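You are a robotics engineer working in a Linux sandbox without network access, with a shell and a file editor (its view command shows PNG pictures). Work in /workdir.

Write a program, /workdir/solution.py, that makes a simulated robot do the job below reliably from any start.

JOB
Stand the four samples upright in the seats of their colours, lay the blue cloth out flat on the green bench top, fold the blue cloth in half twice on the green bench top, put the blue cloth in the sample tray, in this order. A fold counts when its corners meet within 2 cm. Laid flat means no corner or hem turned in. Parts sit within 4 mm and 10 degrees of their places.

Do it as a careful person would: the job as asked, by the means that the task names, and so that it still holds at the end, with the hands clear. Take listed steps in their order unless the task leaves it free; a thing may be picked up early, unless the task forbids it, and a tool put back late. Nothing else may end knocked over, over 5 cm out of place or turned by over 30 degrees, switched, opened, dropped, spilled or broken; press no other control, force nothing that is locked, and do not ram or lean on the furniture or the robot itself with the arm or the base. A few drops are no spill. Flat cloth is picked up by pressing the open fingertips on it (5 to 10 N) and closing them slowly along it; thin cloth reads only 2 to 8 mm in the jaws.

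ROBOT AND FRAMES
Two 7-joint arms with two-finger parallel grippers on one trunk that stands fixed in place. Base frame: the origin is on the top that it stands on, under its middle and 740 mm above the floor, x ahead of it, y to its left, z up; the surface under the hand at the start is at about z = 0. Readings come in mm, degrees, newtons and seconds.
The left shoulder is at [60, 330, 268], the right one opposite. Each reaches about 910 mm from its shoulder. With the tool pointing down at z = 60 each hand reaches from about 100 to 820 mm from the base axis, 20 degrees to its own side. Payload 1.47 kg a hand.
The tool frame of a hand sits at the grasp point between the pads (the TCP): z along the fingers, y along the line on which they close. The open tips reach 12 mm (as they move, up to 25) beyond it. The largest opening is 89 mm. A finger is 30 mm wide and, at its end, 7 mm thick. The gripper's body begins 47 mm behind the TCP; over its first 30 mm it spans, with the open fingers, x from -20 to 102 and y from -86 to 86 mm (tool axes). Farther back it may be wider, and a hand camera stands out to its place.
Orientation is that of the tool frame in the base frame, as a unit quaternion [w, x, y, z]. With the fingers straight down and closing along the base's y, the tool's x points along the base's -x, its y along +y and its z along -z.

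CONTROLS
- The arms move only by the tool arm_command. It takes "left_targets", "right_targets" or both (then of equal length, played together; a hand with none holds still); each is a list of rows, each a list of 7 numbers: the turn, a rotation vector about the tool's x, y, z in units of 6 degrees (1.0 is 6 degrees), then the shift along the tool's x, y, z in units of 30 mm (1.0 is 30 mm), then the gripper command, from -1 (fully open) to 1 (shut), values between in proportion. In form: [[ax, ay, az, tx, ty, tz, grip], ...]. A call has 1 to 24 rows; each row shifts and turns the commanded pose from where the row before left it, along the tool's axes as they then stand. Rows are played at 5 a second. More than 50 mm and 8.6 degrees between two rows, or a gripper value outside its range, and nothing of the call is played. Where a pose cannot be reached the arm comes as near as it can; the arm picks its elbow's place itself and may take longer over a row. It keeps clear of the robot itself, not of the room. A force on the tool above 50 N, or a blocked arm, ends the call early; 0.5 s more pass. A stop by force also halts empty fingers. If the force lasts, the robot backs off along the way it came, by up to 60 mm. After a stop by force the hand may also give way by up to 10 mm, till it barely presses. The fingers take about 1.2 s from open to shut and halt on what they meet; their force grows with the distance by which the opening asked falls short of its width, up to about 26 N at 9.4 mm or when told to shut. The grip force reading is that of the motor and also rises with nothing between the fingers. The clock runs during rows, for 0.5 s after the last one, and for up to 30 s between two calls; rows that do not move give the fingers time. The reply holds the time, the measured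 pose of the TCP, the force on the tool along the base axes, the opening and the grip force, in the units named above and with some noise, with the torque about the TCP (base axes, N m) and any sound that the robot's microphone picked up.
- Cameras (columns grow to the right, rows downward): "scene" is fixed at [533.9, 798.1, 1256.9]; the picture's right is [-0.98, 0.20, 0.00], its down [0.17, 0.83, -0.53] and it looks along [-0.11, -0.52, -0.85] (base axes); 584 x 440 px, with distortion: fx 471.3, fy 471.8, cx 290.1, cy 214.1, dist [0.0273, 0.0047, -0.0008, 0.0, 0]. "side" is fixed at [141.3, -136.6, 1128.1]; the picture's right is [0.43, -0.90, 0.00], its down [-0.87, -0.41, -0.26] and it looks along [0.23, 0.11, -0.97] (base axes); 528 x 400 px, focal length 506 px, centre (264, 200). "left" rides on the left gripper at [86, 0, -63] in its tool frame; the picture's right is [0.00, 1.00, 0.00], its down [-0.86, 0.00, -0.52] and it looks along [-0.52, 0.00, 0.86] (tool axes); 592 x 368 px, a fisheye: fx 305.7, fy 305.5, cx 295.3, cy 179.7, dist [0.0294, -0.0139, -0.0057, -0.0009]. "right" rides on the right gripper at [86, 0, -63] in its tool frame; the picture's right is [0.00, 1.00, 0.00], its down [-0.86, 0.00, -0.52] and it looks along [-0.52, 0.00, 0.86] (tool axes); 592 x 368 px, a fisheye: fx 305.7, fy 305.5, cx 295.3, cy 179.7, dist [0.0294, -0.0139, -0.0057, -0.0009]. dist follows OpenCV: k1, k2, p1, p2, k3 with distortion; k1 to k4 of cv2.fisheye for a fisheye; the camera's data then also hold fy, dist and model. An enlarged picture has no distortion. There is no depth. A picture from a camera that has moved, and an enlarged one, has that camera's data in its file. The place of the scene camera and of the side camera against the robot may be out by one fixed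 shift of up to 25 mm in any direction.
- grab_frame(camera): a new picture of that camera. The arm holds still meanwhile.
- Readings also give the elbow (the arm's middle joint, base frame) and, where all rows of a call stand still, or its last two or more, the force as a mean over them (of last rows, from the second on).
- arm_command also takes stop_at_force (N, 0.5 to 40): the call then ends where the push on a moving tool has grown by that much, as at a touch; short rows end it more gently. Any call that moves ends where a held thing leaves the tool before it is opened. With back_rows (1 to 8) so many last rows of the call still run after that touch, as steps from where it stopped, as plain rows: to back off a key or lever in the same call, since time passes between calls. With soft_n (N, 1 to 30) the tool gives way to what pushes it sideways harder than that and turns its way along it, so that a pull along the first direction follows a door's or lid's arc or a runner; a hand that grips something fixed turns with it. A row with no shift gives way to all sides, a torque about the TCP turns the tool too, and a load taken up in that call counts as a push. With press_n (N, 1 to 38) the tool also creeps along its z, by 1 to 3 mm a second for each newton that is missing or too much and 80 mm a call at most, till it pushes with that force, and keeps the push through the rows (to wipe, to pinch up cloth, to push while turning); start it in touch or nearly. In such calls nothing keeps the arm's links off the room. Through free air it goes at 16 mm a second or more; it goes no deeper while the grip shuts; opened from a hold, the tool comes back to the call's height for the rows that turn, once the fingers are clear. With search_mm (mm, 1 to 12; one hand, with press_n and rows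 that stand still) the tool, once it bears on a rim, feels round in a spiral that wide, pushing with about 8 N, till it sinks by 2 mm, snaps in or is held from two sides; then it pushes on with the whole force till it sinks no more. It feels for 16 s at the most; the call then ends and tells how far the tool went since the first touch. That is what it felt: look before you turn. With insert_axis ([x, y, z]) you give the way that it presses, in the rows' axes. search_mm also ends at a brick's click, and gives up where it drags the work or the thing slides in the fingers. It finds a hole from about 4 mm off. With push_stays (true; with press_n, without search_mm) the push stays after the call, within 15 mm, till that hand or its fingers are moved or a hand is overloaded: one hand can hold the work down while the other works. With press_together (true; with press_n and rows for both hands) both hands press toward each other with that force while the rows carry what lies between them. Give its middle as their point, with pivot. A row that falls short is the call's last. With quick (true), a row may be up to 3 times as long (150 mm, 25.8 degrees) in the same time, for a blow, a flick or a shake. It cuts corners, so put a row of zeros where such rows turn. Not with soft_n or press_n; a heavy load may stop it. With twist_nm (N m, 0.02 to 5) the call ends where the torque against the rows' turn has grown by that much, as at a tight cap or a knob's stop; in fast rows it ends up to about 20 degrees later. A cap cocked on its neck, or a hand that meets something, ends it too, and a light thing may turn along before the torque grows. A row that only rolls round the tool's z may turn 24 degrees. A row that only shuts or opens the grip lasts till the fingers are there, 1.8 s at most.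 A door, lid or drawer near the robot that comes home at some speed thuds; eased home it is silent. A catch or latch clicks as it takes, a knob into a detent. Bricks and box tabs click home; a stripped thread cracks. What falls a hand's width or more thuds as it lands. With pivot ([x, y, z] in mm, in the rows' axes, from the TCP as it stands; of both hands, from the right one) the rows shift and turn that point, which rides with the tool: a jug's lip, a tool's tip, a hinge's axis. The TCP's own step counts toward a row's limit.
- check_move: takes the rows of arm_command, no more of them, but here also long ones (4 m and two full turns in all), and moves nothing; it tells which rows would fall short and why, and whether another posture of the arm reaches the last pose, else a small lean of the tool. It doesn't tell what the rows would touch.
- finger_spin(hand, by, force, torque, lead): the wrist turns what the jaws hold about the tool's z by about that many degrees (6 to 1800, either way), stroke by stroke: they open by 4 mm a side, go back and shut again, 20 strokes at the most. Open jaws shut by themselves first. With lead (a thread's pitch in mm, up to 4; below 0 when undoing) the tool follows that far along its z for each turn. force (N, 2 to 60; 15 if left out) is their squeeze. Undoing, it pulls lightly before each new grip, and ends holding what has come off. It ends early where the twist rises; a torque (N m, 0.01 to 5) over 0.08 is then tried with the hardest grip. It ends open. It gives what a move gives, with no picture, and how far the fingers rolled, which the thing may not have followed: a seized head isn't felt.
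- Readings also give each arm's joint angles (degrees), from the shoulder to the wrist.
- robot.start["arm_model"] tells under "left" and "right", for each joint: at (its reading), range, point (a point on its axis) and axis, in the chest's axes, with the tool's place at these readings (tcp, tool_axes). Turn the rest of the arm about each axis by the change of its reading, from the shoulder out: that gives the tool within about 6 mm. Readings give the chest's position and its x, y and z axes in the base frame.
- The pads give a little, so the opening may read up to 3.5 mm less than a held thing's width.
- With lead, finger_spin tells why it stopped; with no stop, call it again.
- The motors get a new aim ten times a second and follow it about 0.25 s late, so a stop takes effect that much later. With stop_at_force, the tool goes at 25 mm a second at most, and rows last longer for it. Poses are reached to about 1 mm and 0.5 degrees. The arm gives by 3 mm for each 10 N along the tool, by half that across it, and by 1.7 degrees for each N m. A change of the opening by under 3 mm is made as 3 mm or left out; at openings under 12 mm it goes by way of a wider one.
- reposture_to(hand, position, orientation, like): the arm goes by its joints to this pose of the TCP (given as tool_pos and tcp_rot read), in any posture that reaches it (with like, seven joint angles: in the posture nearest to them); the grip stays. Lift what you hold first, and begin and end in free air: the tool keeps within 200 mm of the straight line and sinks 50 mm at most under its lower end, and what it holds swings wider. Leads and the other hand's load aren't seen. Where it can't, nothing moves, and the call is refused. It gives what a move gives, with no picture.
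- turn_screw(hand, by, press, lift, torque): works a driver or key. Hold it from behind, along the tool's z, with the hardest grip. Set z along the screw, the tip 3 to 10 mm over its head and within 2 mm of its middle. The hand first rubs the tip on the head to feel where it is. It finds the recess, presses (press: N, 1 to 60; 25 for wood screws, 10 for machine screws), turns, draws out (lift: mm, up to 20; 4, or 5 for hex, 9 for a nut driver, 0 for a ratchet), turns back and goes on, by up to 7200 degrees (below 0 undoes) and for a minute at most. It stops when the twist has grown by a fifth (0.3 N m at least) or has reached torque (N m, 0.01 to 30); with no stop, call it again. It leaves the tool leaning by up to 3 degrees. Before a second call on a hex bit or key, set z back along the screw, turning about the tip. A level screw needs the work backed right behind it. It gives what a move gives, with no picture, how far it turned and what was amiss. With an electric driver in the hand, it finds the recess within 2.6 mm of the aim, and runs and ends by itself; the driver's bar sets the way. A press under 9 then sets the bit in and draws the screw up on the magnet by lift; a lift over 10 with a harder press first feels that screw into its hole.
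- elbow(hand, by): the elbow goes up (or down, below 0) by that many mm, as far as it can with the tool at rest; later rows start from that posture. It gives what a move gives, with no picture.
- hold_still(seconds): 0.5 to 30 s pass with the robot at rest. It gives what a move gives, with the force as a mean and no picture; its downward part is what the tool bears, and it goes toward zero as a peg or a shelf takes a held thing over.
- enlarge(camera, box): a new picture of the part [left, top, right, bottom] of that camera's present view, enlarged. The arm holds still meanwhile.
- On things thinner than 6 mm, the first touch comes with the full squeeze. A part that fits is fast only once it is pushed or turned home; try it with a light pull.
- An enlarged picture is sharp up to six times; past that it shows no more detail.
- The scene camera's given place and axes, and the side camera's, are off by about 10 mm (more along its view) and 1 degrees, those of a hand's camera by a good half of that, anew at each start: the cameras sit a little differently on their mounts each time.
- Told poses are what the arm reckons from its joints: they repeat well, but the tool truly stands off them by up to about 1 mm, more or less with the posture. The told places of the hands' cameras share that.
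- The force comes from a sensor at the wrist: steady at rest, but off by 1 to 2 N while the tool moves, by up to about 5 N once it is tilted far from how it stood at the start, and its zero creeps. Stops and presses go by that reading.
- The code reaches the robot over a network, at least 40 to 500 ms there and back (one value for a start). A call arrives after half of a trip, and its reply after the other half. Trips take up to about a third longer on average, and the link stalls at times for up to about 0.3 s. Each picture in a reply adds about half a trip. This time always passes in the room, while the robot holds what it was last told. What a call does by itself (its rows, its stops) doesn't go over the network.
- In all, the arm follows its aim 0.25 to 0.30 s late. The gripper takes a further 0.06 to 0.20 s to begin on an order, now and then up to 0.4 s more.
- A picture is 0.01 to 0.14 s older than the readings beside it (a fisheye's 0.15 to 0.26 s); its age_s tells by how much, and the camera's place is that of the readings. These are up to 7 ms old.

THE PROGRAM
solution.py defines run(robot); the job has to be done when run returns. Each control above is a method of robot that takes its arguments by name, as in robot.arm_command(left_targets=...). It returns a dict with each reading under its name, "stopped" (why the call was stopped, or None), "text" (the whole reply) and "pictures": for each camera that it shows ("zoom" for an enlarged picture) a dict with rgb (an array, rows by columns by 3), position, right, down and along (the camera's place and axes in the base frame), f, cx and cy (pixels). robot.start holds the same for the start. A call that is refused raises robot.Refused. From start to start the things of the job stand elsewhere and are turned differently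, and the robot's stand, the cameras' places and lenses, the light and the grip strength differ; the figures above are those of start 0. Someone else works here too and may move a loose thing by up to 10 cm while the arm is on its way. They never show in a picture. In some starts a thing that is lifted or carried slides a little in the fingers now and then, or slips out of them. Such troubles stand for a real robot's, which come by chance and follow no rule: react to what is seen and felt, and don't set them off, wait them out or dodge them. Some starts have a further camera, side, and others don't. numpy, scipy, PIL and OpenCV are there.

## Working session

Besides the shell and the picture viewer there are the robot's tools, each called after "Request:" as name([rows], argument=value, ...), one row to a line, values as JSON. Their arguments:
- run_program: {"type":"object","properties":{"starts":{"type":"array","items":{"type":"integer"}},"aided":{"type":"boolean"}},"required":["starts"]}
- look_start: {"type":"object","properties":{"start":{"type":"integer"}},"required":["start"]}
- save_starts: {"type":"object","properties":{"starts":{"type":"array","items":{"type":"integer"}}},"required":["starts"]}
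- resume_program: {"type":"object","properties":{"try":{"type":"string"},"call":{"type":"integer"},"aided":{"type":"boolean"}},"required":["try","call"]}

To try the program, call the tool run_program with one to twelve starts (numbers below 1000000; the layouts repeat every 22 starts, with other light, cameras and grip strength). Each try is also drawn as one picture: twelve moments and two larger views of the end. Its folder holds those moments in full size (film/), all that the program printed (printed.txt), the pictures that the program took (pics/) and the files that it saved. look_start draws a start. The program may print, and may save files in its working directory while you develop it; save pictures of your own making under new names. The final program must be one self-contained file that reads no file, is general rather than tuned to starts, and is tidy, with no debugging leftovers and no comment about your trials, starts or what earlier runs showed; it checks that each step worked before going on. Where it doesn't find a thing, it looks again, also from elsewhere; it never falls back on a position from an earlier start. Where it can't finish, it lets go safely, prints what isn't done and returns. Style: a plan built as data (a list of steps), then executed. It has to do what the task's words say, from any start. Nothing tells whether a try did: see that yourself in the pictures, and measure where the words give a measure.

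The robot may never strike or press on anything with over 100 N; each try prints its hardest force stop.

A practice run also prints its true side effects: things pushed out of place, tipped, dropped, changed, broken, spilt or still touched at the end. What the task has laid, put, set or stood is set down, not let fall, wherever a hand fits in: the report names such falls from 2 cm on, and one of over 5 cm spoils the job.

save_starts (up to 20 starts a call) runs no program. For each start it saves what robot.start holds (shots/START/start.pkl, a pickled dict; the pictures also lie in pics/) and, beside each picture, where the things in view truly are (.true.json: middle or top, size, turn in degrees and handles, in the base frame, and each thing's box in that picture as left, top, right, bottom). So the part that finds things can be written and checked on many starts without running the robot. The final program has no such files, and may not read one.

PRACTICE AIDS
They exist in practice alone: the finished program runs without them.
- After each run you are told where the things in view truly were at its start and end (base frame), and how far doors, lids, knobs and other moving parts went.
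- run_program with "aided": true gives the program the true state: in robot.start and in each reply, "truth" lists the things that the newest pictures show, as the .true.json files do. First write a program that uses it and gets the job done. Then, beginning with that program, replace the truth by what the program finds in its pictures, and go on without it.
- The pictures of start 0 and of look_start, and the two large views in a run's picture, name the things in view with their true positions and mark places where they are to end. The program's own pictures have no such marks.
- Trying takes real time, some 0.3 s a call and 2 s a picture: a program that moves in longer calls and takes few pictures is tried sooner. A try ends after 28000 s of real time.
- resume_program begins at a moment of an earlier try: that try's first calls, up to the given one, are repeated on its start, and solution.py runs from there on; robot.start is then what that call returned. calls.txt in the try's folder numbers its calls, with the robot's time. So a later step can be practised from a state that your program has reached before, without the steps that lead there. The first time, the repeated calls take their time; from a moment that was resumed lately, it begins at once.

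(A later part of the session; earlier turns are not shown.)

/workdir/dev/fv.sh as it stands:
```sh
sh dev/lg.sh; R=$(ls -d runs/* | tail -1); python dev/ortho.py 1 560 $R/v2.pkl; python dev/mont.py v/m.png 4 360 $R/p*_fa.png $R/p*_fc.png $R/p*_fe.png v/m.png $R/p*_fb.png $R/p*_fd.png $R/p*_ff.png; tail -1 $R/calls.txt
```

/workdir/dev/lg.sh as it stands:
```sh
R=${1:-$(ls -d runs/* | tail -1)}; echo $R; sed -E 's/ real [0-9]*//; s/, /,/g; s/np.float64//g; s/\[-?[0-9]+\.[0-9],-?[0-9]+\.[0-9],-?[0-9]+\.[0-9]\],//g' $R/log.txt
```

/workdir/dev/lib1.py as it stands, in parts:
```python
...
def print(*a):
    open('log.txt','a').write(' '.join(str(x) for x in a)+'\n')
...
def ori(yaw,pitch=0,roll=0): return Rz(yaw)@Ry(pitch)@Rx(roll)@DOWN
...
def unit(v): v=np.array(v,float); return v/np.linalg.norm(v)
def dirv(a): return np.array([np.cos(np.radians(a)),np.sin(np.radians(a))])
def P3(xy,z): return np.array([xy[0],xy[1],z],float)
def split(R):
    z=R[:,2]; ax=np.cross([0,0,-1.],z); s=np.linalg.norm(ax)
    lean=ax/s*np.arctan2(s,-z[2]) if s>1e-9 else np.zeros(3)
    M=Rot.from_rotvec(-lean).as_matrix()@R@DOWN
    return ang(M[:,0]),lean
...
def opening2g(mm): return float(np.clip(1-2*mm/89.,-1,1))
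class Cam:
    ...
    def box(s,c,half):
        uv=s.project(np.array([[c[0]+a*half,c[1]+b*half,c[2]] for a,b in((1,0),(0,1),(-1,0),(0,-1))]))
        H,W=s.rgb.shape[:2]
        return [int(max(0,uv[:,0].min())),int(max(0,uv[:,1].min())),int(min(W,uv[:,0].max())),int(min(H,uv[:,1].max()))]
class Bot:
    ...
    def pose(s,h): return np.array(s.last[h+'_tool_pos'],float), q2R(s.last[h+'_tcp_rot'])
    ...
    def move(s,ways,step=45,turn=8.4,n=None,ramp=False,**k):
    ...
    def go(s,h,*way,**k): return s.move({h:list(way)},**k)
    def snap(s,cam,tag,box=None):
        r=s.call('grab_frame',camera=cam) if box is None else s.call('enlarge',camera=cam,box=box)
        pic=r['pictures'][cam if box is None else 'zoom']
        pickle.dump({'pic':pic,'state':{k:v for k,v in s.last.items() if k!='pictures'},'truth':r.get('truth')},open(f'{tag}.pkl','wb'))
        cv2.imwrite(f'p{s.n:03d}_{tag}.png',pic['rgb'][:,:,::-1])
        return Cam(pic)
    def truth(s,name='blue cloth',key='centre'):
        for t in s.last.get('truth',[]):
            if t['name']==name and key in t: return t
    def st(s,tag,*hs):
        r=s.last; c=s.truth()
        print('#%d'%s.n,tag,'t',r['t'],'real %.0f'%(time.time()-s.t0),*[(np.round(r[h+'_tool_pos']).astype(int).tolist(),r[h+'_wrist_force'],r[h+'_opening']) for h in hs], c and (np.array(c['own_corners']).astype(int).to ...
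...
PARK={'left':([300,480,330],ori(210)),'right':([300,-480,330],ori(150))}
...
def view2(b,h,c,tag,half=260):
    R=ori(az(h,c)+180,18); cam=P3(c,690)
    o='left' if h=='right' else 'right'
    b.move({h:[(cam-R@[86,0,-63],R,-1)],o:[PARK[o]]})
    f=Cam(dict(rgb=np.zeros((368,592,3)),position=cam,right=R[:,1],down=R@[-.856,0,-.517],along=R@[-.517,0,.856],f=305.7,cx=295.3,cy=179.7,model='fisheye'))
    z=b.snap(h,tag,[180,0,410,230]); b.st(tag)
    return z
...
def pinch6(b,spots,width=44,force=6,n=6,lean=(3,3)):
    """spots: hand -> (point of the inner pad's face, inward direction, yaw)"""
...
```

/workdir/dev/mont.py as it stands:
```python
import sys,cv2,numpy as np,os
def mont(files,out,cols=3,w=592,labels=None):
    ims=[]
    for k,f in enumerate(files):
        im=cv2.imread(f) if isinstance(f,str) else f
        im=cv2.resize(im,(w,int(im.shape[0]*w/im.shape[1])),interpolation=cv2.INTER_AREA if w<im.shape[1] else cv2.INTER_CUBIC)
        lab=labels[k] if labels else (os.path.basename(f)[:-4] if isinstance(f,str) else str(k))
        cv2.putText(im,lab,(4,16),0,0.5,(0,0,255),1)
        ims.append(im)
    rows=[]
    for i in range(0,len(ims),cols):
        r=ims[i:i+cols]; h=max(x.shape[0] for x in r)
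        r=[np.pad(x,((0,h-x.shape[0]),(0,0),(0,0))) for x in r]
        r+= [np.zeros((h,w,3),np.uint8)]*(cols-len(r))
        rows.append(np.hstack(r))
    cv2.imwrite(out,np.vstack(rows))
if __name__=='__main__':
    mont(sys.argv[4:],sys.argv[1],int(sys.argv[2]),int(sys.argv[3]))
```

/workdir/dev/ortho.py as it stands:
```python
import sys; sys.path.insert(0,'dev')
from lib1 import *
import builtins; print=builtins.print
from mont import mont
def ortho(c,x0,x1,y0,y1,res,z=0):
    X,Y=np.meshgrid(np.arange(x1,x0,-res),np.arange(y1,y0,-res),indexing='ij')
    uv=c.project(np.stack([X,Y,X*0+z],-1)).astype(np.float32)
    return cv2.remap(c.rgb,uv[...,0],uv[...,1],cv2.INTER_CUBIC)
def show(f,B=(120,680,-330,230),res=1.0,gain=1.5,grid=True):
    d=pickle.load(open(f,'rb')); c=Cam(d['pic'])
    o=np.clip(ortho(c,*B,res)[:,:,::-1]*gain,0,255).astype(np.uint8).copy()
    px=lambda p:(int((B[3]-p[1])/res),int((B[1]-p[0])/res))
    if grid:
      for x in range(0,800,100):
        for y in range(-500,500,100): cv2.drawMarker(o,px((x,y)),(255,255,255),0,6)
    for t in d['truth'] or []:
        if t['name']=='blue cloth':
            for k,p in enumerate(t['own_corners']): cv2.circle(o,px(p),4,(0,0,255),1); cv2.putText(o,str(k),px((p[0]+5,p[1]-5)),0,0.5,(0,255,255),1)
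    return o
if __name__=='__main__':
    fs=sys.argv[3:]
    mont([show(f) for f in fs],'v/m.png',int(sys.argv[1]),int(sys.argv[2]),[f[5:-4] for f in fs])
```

```bash
cd /workdir; sh dev/fv.sh
```

```text
runs/024_start0
#1 p t 152.6 ([449,200,199],63.6) ([300,-52,199],88.8) ([[579,-171,3],[594,128,1],[591,141,1],[577,-167,2]],0.49,16.0)
#5 pinched t 160.0 ([576,97,26],3.2) ([410,104,26],3.6) ([[579,-172,3],[591,94,5],[585,94,0],[577,-167,2]],0.45,19.0)
#6 f0.50 t 162.4 ([571,-16,127],2.8) ([405,-15,127],3.6) ([[579,-172,3],[585,-16,105],[579,-15,100],[577,-168,2]],0.29,121.0)
#7 f0.98 t 165.0 ([568,-122,47],2.8) ([401,-121,45],3.6) ([[579,-172,3],[582,-122,25],[576,-122,20],[577,-168,2]],0.25,39.0)
#8 f1.00 t 166.0 ([567,-125,35],2.8) ([401,-125,35],3.6) ([[578,-178,1],[581,-125,13],[576,-125,8],[577,-173,1]],0.26,29.0)
#11 opened t 167.6 ([567,-143,35],39.2) ([401,-144,36],40.0) ([[576,-182,2],[571,-146,34],[572,-145,34],[575,-177,1]],0.26,34.0)
#12 lifted t 169.4 ([567,-158,84],39.2) ([401,-158,86],40.0) ([[576,-182,2],[578,-165,22],[578,-163,22],[575,-178,1]],0.26,26.0)
#16 pinned t 172.9 ([570,-111,30],0.0) ([399,-109,29],0.0) ([[576,-182,2],[578,-165,22],[578,-163,22],[575,-178,1]],0.26,26.0)
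#17 swept t 175.1 ([570,-146,24],70.4) ([398,-145,25],69.6) ([[579,-179,2],[585,-179,6],[584,-176,13],[578,-175,1]],0.26,20.0)
#18 up t 176.1 ([569,-146,112],70.0) ([399,-145,116],69.6) ([[579,-179,2],[585,-179,7],[584,-175,13],[578,-174,1]],0.26,21.0)
#22 v2 t 181.3 ([[579,-179,2],[585,-179,7],[584,-175,13],[578,-174,1]],0.26,21.0)
96 181.4 s enlarge
```

View /workdir/v/m.png

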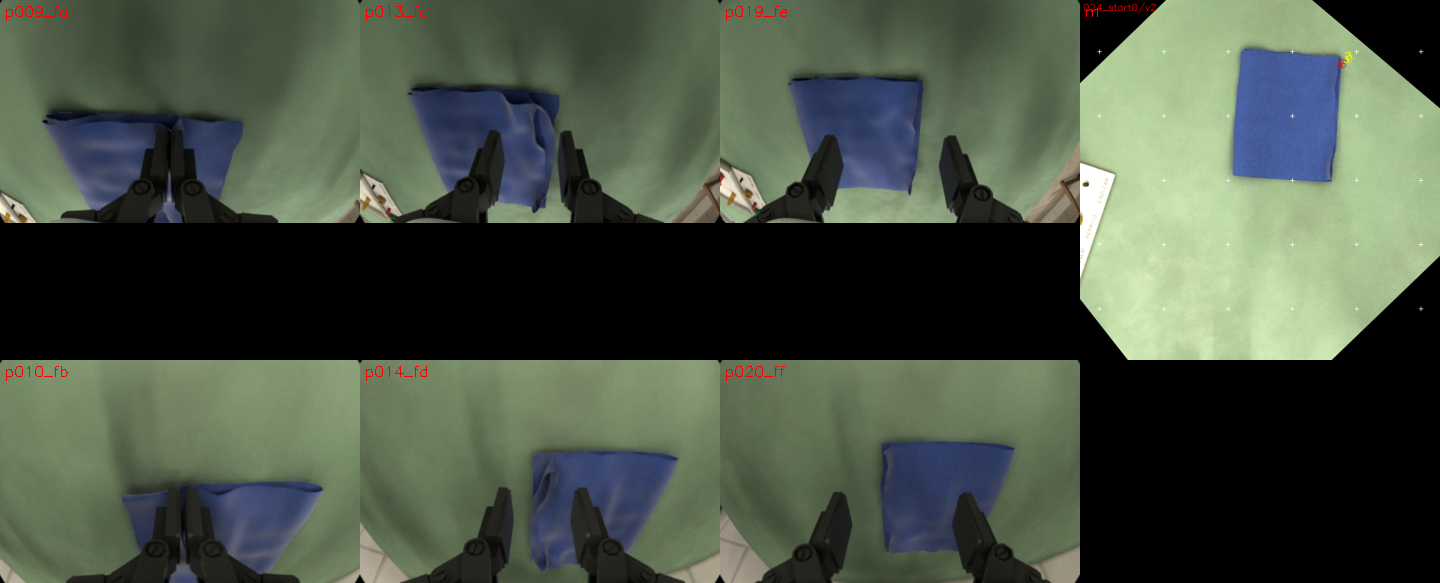

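```bash
cd /workdir && cat >> dev/lib1.py <<'E'
def carry(b,p,n,Y,depth,length,lean=(5,8),gap=8,shift=(-60,60)):
    h='left'
    pinch6(b,{h:(p+depth*n,n,Y)},width=depth+gap,lean=lean,force=9)
    q=p+depth*n; H=length-depth
    b.go(h,(P3(q+n*H*0.3,26+H*0.6),ori(Y)),(P3(q+n*H*0.8,26+H+40),None),step=20); b.st('hang',h)
    b.snap('right','fb'); b.snap('left','fa')
    q=q+np.array(shift)
    b.go(h,(P3(q+n*(H+10),26+H+30),None),(P3(q+n*H*0.8,26+H*0.85),None),(P3(q+n*H*0.25,26+H*0.35),None),(P3(q,34),None),step=15); b.st('laid',h)
    b.snap('right','fd'); b.snap('left','fc')
    b.go(h,(b.pose(h)[0]-P3(n*(depth+4)/2,0),None,opening2g(depth+6)),n=6,ramp=True); b.st('opened',h)
    b.go(h,(b.pose(h)[0]+[0,0,80],None)); b.st('up',h)
    b.snap('right','ff'); b.snap('left','fe')
    view2(b,'right',[390,-10],'v2')
E
cat > dev/e20.py <<'E'
def run(robot):
    b=Bot(robot)
    R=ori(200,50)
    b.move({'left':[([450,150,200],ori(90))],'right':[([330,-330,200],ori(235,-10))]}); b.st('p','left','right')
    carry(b,np.array([587.,-98]),unit([-1,0.04]),88,50,190)
E
cat dev/lib1.py dev/e20.py > solution.py
```

```text
(no output)
```

Request:
resume_program(try="runs/024_start0", call=96, aided=true)

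```text
start 0: the program ran to its end; ended at 210 s after 17 calls; force stops 0; side effects: none; picture: runs/025_start0/film.png
truly, at the start (base frame, mm): green handle middle [409.0, 406.0, 30.0], turned -18.0 degrees; red runner middle [374.0, 317.0, 20.0], turned -18.0 degrees; brass ferrule middle [287.0, 341.0, 27.0], turned -18.0 degrees; black end cap middle [322.0, 429.0, 16.0], turned -18.0 degrees; blue cloth middle [226.0, -231.0, 23.0], its own corners [[221.0, -230.0, 1.0], [271.0, -331.0, 24.0], [280.0, -272.0, 63.0], [128.0, -118.0, 2.0]], 22% lying open; green bench top top [345.0, 95.0, 0.0], turned -90.0 degrees; sample tray top [352.0, 393.0, 4.0], turned -18.0 degrees; sample tray middle [343.0, 365.0, 14.0], turned -18.0 degrees
truly, at the end (base frame, mm): green handle middle [409.0, 406.0, 30.0], turned -18.0 degrees; red runner middle [374.0, 317.0, 20.0], turned -18.0 degrees; brass ferrule middle [287.0, 341.0, 27.0], turned -18.0 degrees; black end cap middle [322.0, 429.0, 16.0], turned -18.0 degrees; blue cloth middle [415.0, -20.0, 7.0], its own corners [[495.0, -120.0, 1.0], [506.0, -118.0, 3.0], [509.0, -110.0, 6.0], [365.0, 82.0, 1.0]], 28% lying open; green bench top top [345.0, 95.0, 0.0], turned -90.0 degrees; sample tray top [352.0, 393.0, 4.0], turned -18.0 degrees; sample tray middle [343.0, 365.0, 14.0], turned -18.0 degrees
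```

```bash
cd /workdir; sh dev/fv.sh
```

```text
runs/025_start0
#1 p t 185.9 ([449,152,202],70.0) ([330,-329,199],88.8) ([[579,-179,2],[585,-179,7],[584,-175,13],[578,-174,1]],0.26,21.0)
#5 pinched t 193.4 ([542,-99,28],4.4) ([[564,-172,1],[568,-164,18],[569,-164,22],[558,-168,1]],0.23,26.0)
  short by 9 left [57.2,18.4,-9.3,98.5,3.4,64.2,-45.3]
#6 hang t 196.2 ([423,-89,198],4.4) ([[454,-148,149],[460,-153,174],[443,-160,173],[476,22,35]],0.13,195.0)
#9 laid t 202.0 ([478,-37,34],4.4) ([[496,-116,1],[504,-109,11],[499,-103,13],[365,82,1]],0.26,41.0)
#12 opened t 204.1 ([505,-37,34],56.4) ([[495,-120,1],[506,-118,3],[509,-110,6],[365,82,1]],0.28,38.0)
#13 up t 205.1 ([504,-37,114],56.4) ([[495,-120,1],[506,-118,3],[509,-110,6],[365,82,1]],0.28,38.0)
#17 v2 t 209.8 ([[495,-120,1],[506,-118,3],[509,-110,6],[365,82,1]],0.28,38.0)
113 209.9 s enlarge
```

View /workdir/v/m.png

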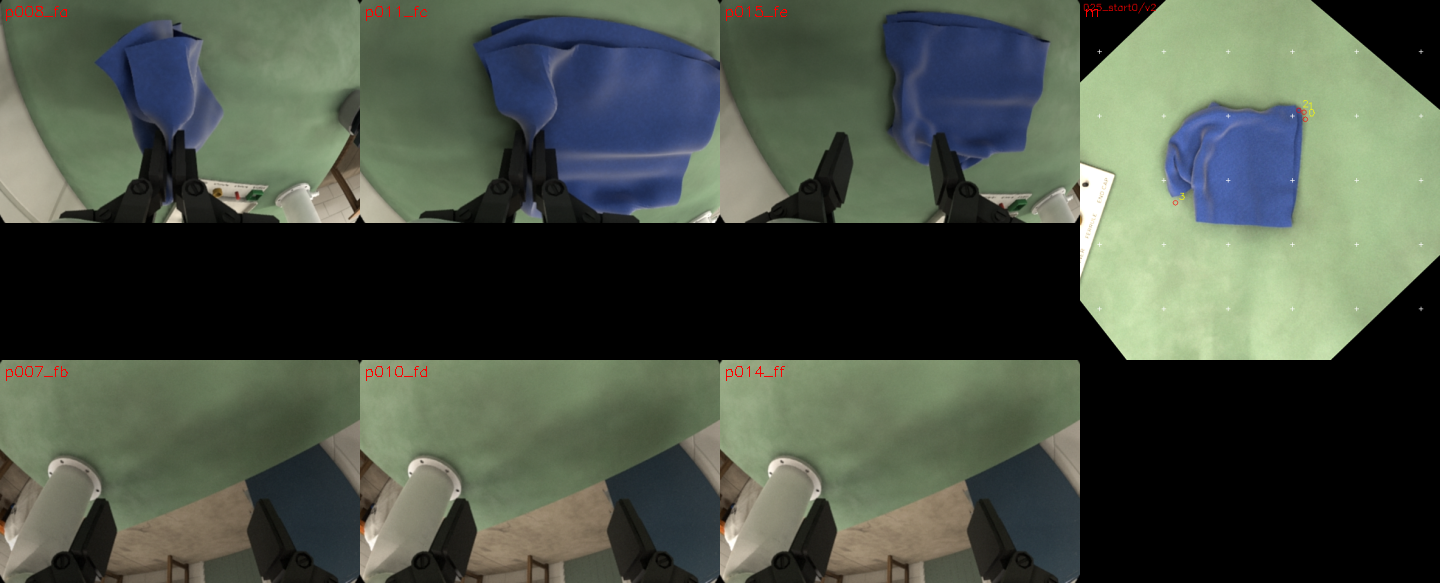

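```bash
cd /workdir && cat > dev/e20.py <<'E'
def run(robot):
    b=Bot(robot)
    b.move({'left':[([450,150,200],ori(180))],'right':[([400,-380,120],ori(270,20))]}); b.st('p','left','right')
    carry(b,np.array([495.,-24]),unit([-0.04,-1]),178,56,155,shift=(-60,30))
E
cat dev/lib1.py dev/e20.py > solution.py
```

```text
(no output)
```

Request:
resume_program(try="runs/024_start0", call=96, aided=true)

```text
start 0: the program ran to its end; ended at 206 s after 17 calls; force stops 0; side effects: none; picture: runs/026_start0/film.png
truly, at the start (base frame, mm): green handle middle [409.0, 406.0, 30.0], turned -18.0 degrees; red runner middle [374.0, 317.0, 20.0], turned -18.0 degrees; brass ferrule middle [287.0, 341.0, 27.0], turned -18.0 degrees; black end cap middle [322.0, 429.0, 16.0], turned -18.0 degrees; blue cloth middle [226.0, -231.0, 23.0], its own corners [[221.0, -230.0, 1.0], [271.0, -331.0, 24.0], [280.0, -272.0, 63.0], [128.0, -118.0, 2.0]], 22% lying open; green bench top top [345.0, 95.0, 0.0], turned -90.0 degrees; sample tray top [352.0, 393.0, 4.0], turned -18.0 degrees; sample tray middle [343.0, 365.0, 14.0], turned -18.0 degrees
truly, at the end (base frame, mm): green handle middle [409.0, 406.0, 30.0], turned -18.0 degrees; red runner middle [374.0, 317.0, 20.0], turned -18.0 degrees; brass ferrule middle [287.0, 341.0, 27.0], turned -18.0 degrees; black end cap middle [322.0, 429.0, 16.0], turned -18.0 degrees; blue cloth middle [430.0, -81.0, 7.0], its own corners [[513.0, -163.0, 1.0], [517.0, -162.0, 12.0], [524.0, -147.0, 9.0], [493.0, -144.0, 1.0]], 23% lying open; green bench top top [345.0, 95.0, 0.0], turned -90.0 degrees; sample tray top [352.0, 393.0, 4.0], turned -18.0 degrees; sample tray middle [343.0, 365.0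, 14.0], turned -18.0 degrees
```

```bash
cd /workdir; sh dev/fv.sh
```

```text
runs/026_start0
#1 p t 185.7 ([450,151,202],70.0) ([400,-379,119],88.8) ([[579,-179,2],[585,-179,7],[584,-175,13],[578,-174,1]],0.26,21.0)
#5 pinched t 192.2 ([496,-77,28],11.2) ([[580,-194,2],[587,-193,10],[584,-186,13],[579,-189,1]],0.22,33.0)
  short by 12 left [44.3,39.9,7.2,72.6,-5.1,68.3,49.6]
#6 hang t 194.6 ([485,-158,154],4.8) ([[559,-179,8],[561,-198,17],[563,-200,31],[538,-158,1]],0.09,153.0)
#9 laid t 198.7 ([434,-50,36],4.8) ([[512,-166,1],[516,-166,12],[522,-151,10],[493,-146,1]],0.2,40.0)
#12 opened t 201.0 ([435,-20,35],62.4) ([[513,-163,1],[517,-162,12],[524,-147,9],[493,-144,1]],0.23,28.0)
#13 up t 202.1 ([435,-20,115],62.4) ([[513,-163,1],[517,-162,12],[524,-147,9],[493,-144,1]],0.23,28.0)
#17 v2 t 206.1 ([[513,-163,1],[517,-162,12],[524,-147,9],[493,-144,1]],0.23,28.0)
113 206.2 s enlarge
```

View /workdir/v/m.png

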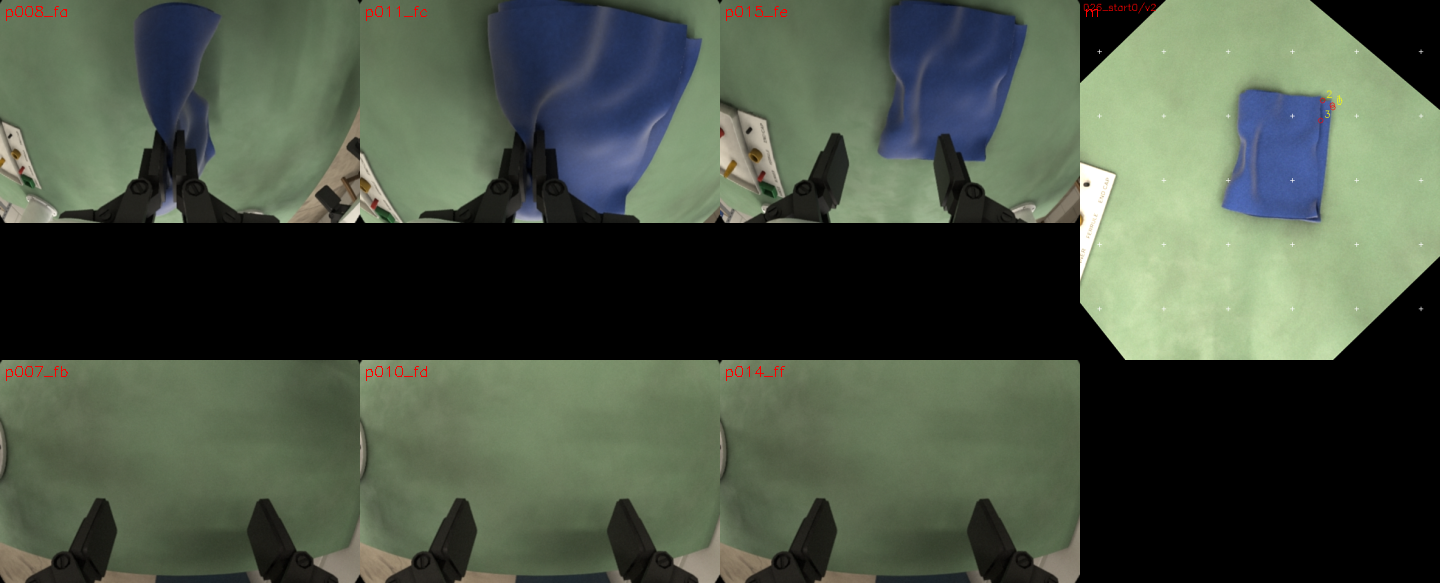

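```bash
cd /workdir && sed -i "s/    b.snap('right','fb'); b.snap('left','fa')$/    b.snap('left','fb',[235,165,355,285]); b.snap('left','fa')/; s/    b.snap('right','fd'); b.snap('left','fc')$/    b.snap('side','fd',[100,60,330,290]); b.snap('left','fc')/; s/    b.snap('right','ff'); b.snap('left','fe')$/    b.snap('left','fe')/" dev/lib1.py && sed -i "s/^    q=p+depth\*n; H=length-depth/    b.snap('left','ff',[235,165,355,285]); q=p+depth*n; H=length-depth/" dev/lib1.py && cat > dev/e20.py <<'E'
def run(robot):
    b=Bot(robot)
    b.move({'left':[([450,150,200],ori(90))],'right':[PARK['right']]}); b.st('p','left','right')
    carry(b,np.array([585.,-152]),unit([-1,0.04]),88,58,230)
E
cat dev/lib1.py dev/e20.py > solution.py
```

```text
(no output)
```

Request:
resume_program(try="runs/024_start0", call=96, aided=true)

```text
start 0: the program ran to its end; ended at 212 s after 18 calls; force stops 0; side effects: none; picture: runs/027_start0/film.png
truly, at the start (base frame, mm): green handle middle [409.0, 406.0, 30.0], turned -18.0 degrees; red runner middle [374.0, 317.0, 20.0], turned -18.0 degrees; brass ferrule middle [287.0, 341.0, 27.0], turned -18.0 degrees; black end cap middle [322.0, 429.0, 16.0], turned -18.0 degrees; blue cloth middle [226.0, -231.0, 23.0], its own corners [[221.0, -230.0, 1.0], [271.0, -331.0, 24.0], [280.0, -272.0, 63.0], [128.0, -118.0, 2.0]], 22% lying open; green bench top top [345.0, 95.0, 0.0], turned -90.0 degrees; sample tray top [352.0, 393.0, 4.0], turned -18.0 degrees; sample tray middle [343.0, 365.0, 14.0], turned -18.0 degrees
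truly, at the end (base frame, mm): green handle middle [409.0, 406.0, 30.0], turned -18.0 degrees; red runner middle [374.0, 317.0, 20.0], turned -18.0 degrees; brass ferrule middle [287.0, 341.0, 27.0], turned -18.0 degrees; black end cap middle [322.0, 429.0, 16.0], turned -18.0 degrees; blue cloth middle [417.0, -49.0, 5.0], its own corners [[505.0, -117.0, 2.0], [503.0, -115.0, 6.0], [503.0, -110.0, 7.0], [502.0, -110.0, 1.0]], 24% lying open; green bench top top [345.0, 95.0, 0.0], turned -90.0 degrees; sample tray top [352.0, 393.0, 4.0], turned -18.0 degrees; sample tray middle [343.0, 365.0, 14.0], turned -18.0 degrees
```

```bash
cd /workdir; sh dev/fv.sh
```

```text
runs/027_start0
#1 p t 185.8 ([449,152,202],70.0) ([300,-478,329],88.8) ([[579,-179,2],[585,-179,7],[584,-175,13],[578,-174,1]],0.26,21.0)
#5 pinched t 193.6 ([532,-151,28],7.6) ([[534,-180,6],[534,-178,11],[534,-174,16],[532,-174,2]],0.22,32.0)
  short by 8 left [61.1,20.9,-7.1,89.4,2.8,70.4,-38.8]
#7 hang t 196.9 ([387,-142,230],6.4) ([[389,-172,209],[389,-169,214],[389,-166,219],[387,-165,205]],0.09,235.0)
#11 laid t 204.0 ([468,-91,35],5.2) ([[469,-121,16],[469,-118,21],[469,-114,24],[468,-115,11]],0.22,41.0)
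#14 opened t 206.1 ([499,-92,33],64.0) ([[505,-117,2],[503,-115,6],[503,-110,7],[502,-110,1]],0.24,25.0)
#15 up t 207.1 ([498,-91,112],64.0) ([[505,-117,2],[503,-115,6],[503,-110,7],[502,-110,1]],0.24,25.0)
#18 v2 t 211.6 ([[505,-117,2],[503,-115,6],[503,-110,7],[502,-110,1]],0.24,25.0)
114 211.7 s enlarge
```

View /workdir/v/m.png

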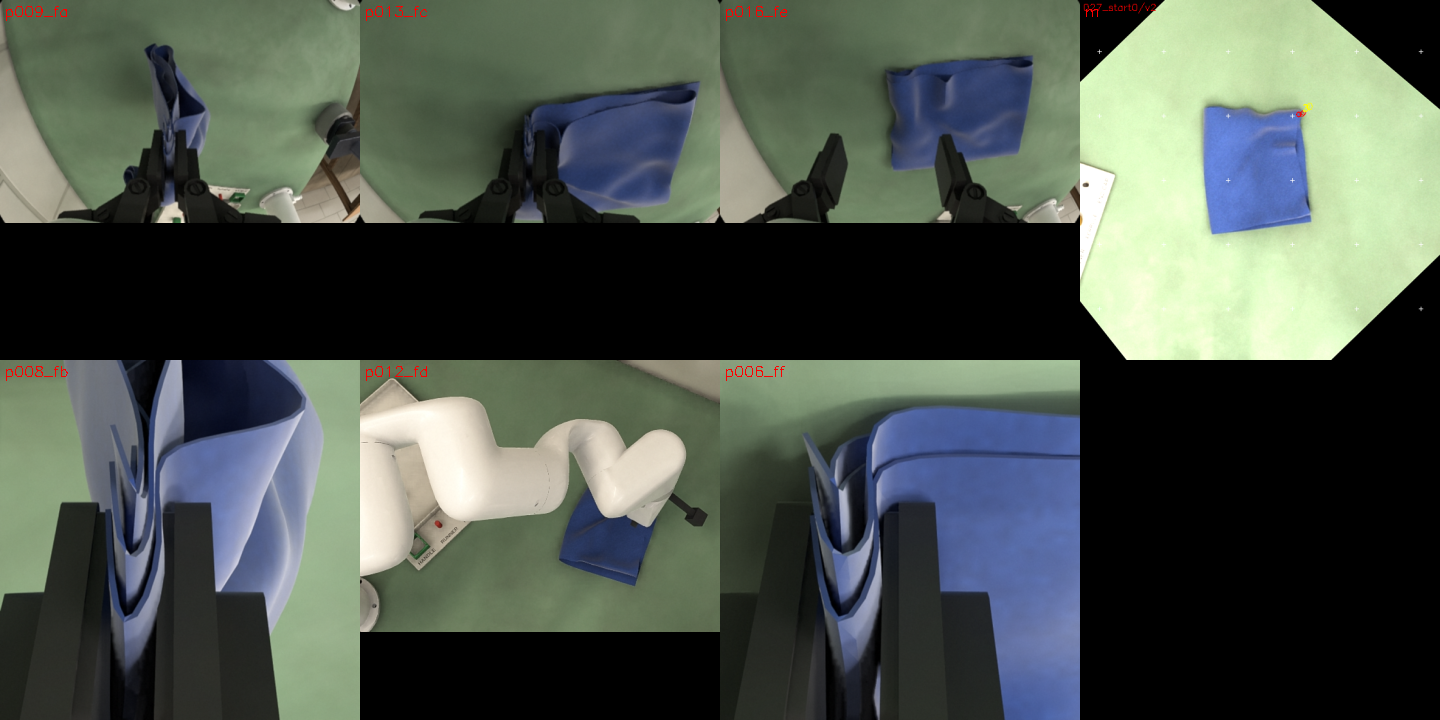

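```bash
cd /workdir && cat > dev/e21.py <<'E'
def run(robot):
    b=Bot(robot); h='left'
    for t in robot.start['truth']: print(t)
    T=b.truth('sample tray','top') or [t for t in robot.start['truth'] if t['name']=='sample tray'][0]
    c=np.array([352.,393]); ya=-18; ex=dirv(ya); ey=dirv(ya+90)
    def look(tag,at,H,yaw,pitch,boxes,back=0):
        R=ori(yaw,pitch); cam=P3(at+back*dirv(yaw),H)
        b.go(h,(cam-R@[86,0,-63],R,-1)); f=b.snap(h,tag); b.st(tag,h)
        for k,(p,half) in enumerate(boxes): b.snap(h,tag+str(k),f.box(p,half))
    s=c-165*ey
    look('a',c-50*ey,380,180+ya,20,[(P3(c-40*ey,10),190)])
    look('b',s,230,90+ya,20,[(P3(s,20),125)]+[(P3(s+ex*k*57,15),30) for k in(-1.5,-.5,.5,1.5)])
    look('c',c-20*ey,200,90+ya,0,[(np.array(t['middle']),40) for t in robot.start['truth'] if t['name'].split()[-1] in('handle','runner','ferrule','cap')],back=-60)
E
cat dev/lib1.py dev/e21.py > solution.py; cat shots/0/pics/*left.true.json | head -c 2500
```

```text
{"time_s": 0.0, "things": [{"name": "green handle", "centre": [409.0, 406.0, 30.0], "size": [28.0, 28.0, 52.0], "yaw": -18.0, "tilt": 0, "foot_top_z": [4.0, 56.0], "box": [352, 64, 390, 99]}, {"name": "red runner", "centre": [374.0, 317.0, 20.0], "size": [26.0, 26.0, 32.0], "yaw": -18.0, "tilt": 0, "foot_top_z": [4.0, 36.0], "box": [275, 34, 301, 60]}, {"name": "brass ferrule", "centre": [287.0, 341.0, 27.0], "size": [16.0, 16.0, 46.0], "yaw": -18.0, "tilt": 0, "foot_top_z": [4.0, 50.0], "box": [303, -45, 321, -26]}, {"name": "black end cap", "centre": [322.0, 429.0, 16.0], "size": [26.0, 26.0, 23.0], "yaw": -18.0, "tilt": 0, "foot_top_z": [4.0, 27.0], "box": [378, -10, 406, 16]}, {"name": "blue cloth", "centre": [226.0, -231.0, 23.0], "corners": [[128.0, -118.0, 2.0], [126.0, -229.0, 28.0], [262.0,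 -337.0, 14.0], [291.0, -158.0, 5.0]], "top_z": 68.0, "own_corners": [[221.0, -230.0, 1.0], [271.0, -331.0, 24.0], [280.0, -272.0, 63.0], [128.0, -118.0, 2.0]], "lies_open": 0.22, "box": [-37, -60, 29, 60]}, {"name": "green bench top", "top": [345.0, 95.0, 0.0], "size": [1240.0, 790.0], "yaw": -90.0}, {"name": "sample tray", "top": [352.0, 393.0, 4.0], "size": [226.0, 266.0], "yaw": -18.0}, {"name": "sample tray", "centre": [343.0, 365.0, 14.0], "size": [232.0, 332.0, 27.0], "yaw": -18.0, "tilt": 0, "foot_top_z": [0.0, 27.0], "box": [161, -111, 521, 159]}]}
```

Request:
run_program(starts=[0], aided=true)

```text
start 0: the program crashed; ended at 10 s after 10 calls; force stops 0; side effects: none; picture: runs/028_start0/film.png
truly, at the start (base frame, mm): green handle middle [409.0, 406.0, 30.0], turned -18.0 degrees; red runner middle [374.0, 317.0, 20.0], turned -18.0 degrees; brass ferrule middle [287.0, 341.0, 27.0], turned -18.0 degrees; black end cap middle [322.0, 429.0, 16.0], turned -18.0 degrees; blue cloth middle [226.0, -231.0, 23.0], its own corners [[221.0, -230.0, 1.0], [271.0, -331.0, 24.0], [280.0, -272.0, 63.0], [128.0, -118.0, 2.0]], 22% lying open; green bench top top [345.0, 95.0, 0.0], turned -90.0 degrees; sample tray top [352.0, 393.0, 4.0], turned -18.0 degrees; sample tray middle [343.0, 365.0, 14.0], turned -18.0 degrees
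truly, at the end (base frame, mm): green handle middle [409.0, 406.0, 30.0], turned -18.0 degrees; red runner middle [374.0, 317.0, 20.0], turned -18.0 degrees; brass ferrule middle [287.0, 341.0, 27.0], turned -18.0 degrees; black end cap middle [322.0, 429.0, 16.0], turned -18.0 degrees; blue cloth middle [226.0, -231.0, 23.0], its own corners [[221.0, -230.0, 1.0], [271.0, -331.0, 24.0], [280.0, -272.0, 63.0], [128.0, -118.0, 2.0]], 22% lying open; green bench top top [345.0, 95.0, 0.0], turned -90.0 degrees; sample tray top [352.0, 393.0, 4.0], turned -18.0 degrees; sample tray middle [343.0, 365.0, 14.0], turned -18.0 degrees
Traceback (most recent call last):
  File "solution.py", line 330, in run
    look('c',c-20*ey,200,90+ya,0,[(np.array(t['middle']),40) for t in robot.start['truth'] if t['name'].split()[-1] in('handle','runner','ferrule','cap')],back=-60)
                                            ~^^^^^^^^^^
KeyError: 'middle'
```

```bash
cd /workdir; sh dev/lg.sh | cut -c1-400; R=$(ls -d runs/* | tail -1); python dev/mont.py v/m.png 4 400 $R/p*_a0.png $R/p*_b0.png $R/p*_b[1-4].png $R/p*_c?.png $R/p*_c.png
```

```text
runs/028_start0
{'name': 'green handle','centre': 'size': 'yaw': -18.0,'tilt': 0,'foot_top_z': [4.0,56.0]}
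{'name': 'red runner','centre': 'size': 'yaw': -18.0,'tilt': 0,'foot_top_z': [4.0,36.0]}
{'name': 'brass ferrule','centre': 'size': 'yaw': -18.0,'tilt': 0,'foot_top_z': [4.0,50.0]}
{'name': 'black end cap','centre': 'size': 'yaw': -18.0,'tilt': 0,'foot_top_z': [4.0,27.0]}
{'name': 'blue cloth','centre': 'corners': [[291.0,-158.0,5.0]],'top_z': 68.0,'own_corners': [[128.0,-118.0,2.0]],'lies_open': 0.22}
{'name': 'green bench top','top': 'size': [1240.0,790.0],'yaw': -90.0}
{'name': 'sample tray','top': 'size': [226.0,266.0],'yaw': -18.0}
{'name': 'sample tray','centre': 'size': 'yaw': -18.0,'tilt': 0,'foot_top_z': [0.0,27.0]}
#2 a t 5.0 ([280,364,291],88.8) ([[221,-230,1],[271,-331,24],[280,-272,63],[128,-118,2]],0.22,68.0)
#5 b t 8.9 ([318,292,141],88.8) ([[221,-230,1],[271,-331,24],[280,-272,63],[128,-118,2]],0.22,68.0)[ WARN:0@0.069] global loadsave.cpp:275 findDecoder imread_('runs/028_start0/p*_c?.png'): can't open/read file: check file path/integrity
Traceback (most recent call last):
  File "/workdir/dev/mont.py", line 18, in <module>
    mont(sys.argv[4:],sys.argv[1],int(sys.argv[2]),int(sys.argv[3]))
    ~~~~^^^^^^^^^^^^^^^^^^^^^^^^^^^^^^^^^^^^^^^^^^^^^^^^^^^^^^^^^^^^
  File "/workdir/dev/mont.py", line 6, in mont
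    im=cv2.resize(im,(w,int(im.shape[0]*w/im.shape[1])),interpolation=cv2.INTER_AREA if w<im.shape[1] else cv2.INTER_CUBIC)
                            ^^^^^^^^
AttributeError: 'NoneType' object has no attribute 'shape'
```

View /workdir/v/m.png

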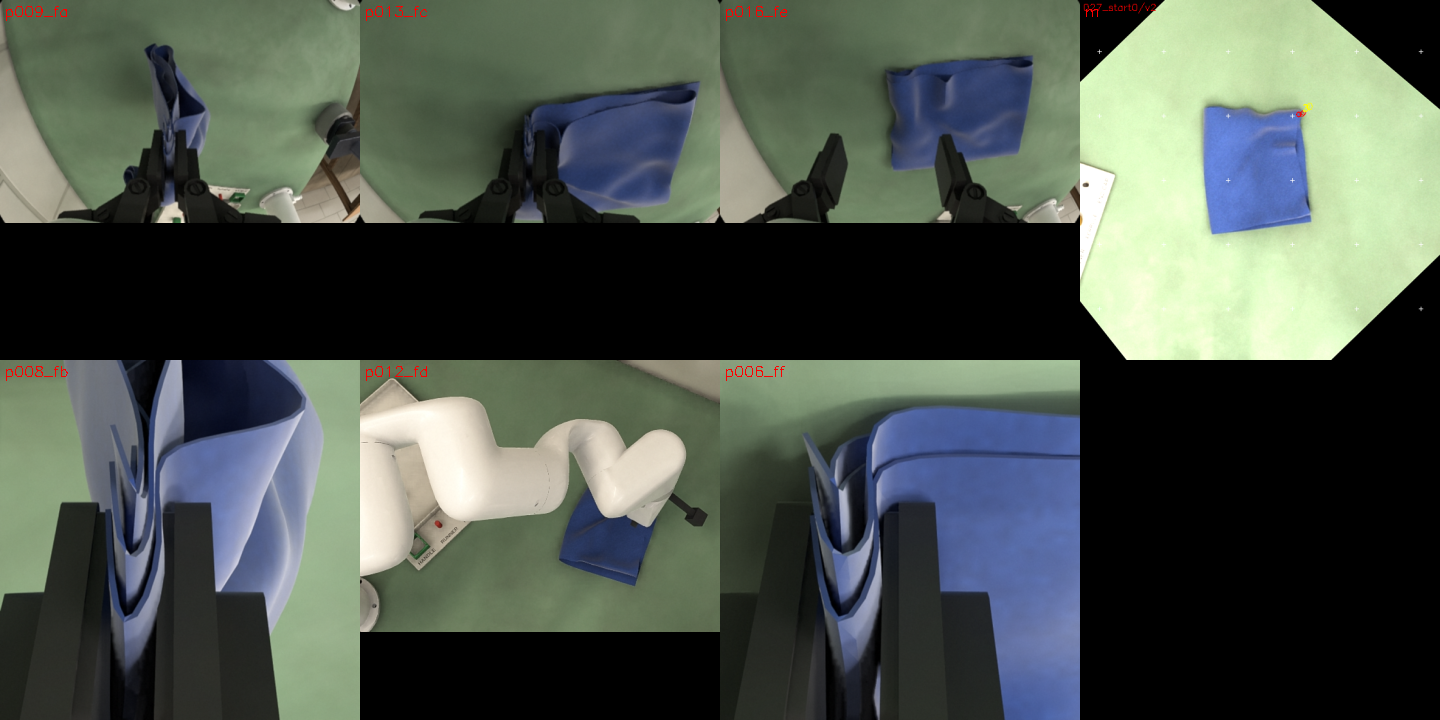

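```bash
cd /workdir && python - <<'E'
s=open('dev/e21.py').read()
s=s.replace("t['middle']","t['centre']").replace("    for t in robot.start['truth']: print(t)\n","")
s+="""    look('d',s,110,90+ya,-15,[(P3(s+ex*k*57,20),40) for k in(-1.5,-.5,.5,1.5)],back=-170)
"""
s=s.replace("R=ori(yaw,pitch); cam=P3(at+back*dirv(yaw),H)\n","R=ori(yaw,pitch); cam=P3(at+back*dirv(yaw),H)\n        if tag=='d': b.go(h,(P3(cam,200),R))\n").replace("look('d',s,110","look('d',s,150")
open('dev/e21.py','w').write(s)
E
cat dev/lib1.py dev/e21.py > solution.py
```

```text
(no output)
```

Request:
run_program(starts=[0], aided=true)

```text
start 0: the program ran to its end; ended at 18 s after 23 calls; force stops 0; side effects: none; picture: runs/029_start0/film.png
truly, at the start (base frame, mm): green handle middle [409.0, 406.0, 30.0], turned -18.0 degrees; red runner middle [374.0, 317.0, 20.0], turned -18.0 degrees; brass ferrule middle [287.0, 341.0, 27.0], turned -18.0 degrees; black end cap middle [322.0, 429.0, 16.0], turned -18.0 degrees; blue cloth middle [226.0, -231.0, 23.0], its own corners [[221.0, -230.0, 1.0], [271.0, -331.0, 24.0], [280.0, -272.0, 63.0], [128.0, -118.0, 2.0]], 22% lying open; green bench top top [345.0, 95.0, 0.0], turned -90.0 degrees; sample tray top [352.0, 393.0, 4.0], turned -18.0 degrees; sample tray middle [343.0, 365.0, 14.0], turned -18.0 degrees
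truly, at the end (base frame, mm): green handle middle [409.0, 406.0, 30.0], turned -18.0 degrees; red runner middle [374.0, 317.0, 20.0], turned -18.0 degrees; brass ferrule middle [287.0, 341.0, 27.0], turned -18.0 degrees; black end cap middle [322.0, 429.0, 16.0], turned -18.0 degrees; blue cloth middle [226.0, -231.0, 23.0], its own corners [[221.0, -230.0, 1.0], [271.0, -331.0, 24.0], [280.0, -272.0, 63.0], [128.0, -118.0, 2.0]], 22% lying open; green bench top top [345.0, 95.0, 0.0], turned -90.0 degrees; sample tray top [352.0, 393.0, 4.0], turned -18.0 degrees; sample tray middle [343.0, 365.0, 14.0], turned -18.0 degrees
```

```bash
cd /workdir; sh dev/lg.sh | cut -c1-60; R=$(ls -d runs/* | tail -1); python dev/mont.py v/m.png 4 400 $R/p*_a0.png $R/p*_b0.png $R/p*_c.png $R/p*_d.png $R/p*_b[1-4].png $R/p*_c?.png $R/p*_d?.png
```

```text
runs/029_start0
#2 a t 5.0 ([280,364,291],88.8) ([[221,-230,1],[271,-331,24]
#5 b t 8.9 ([319,292,141],88.8) ([[221,-230,1],[271,-331,24]
#12 c t 11.1 ([354,400,137],88.8) ([[221,-230,1],[271,-331,2
#19 d t 16.8 ([279,168,112],88.8) ([[221,-230,1],[271,-331,2
```

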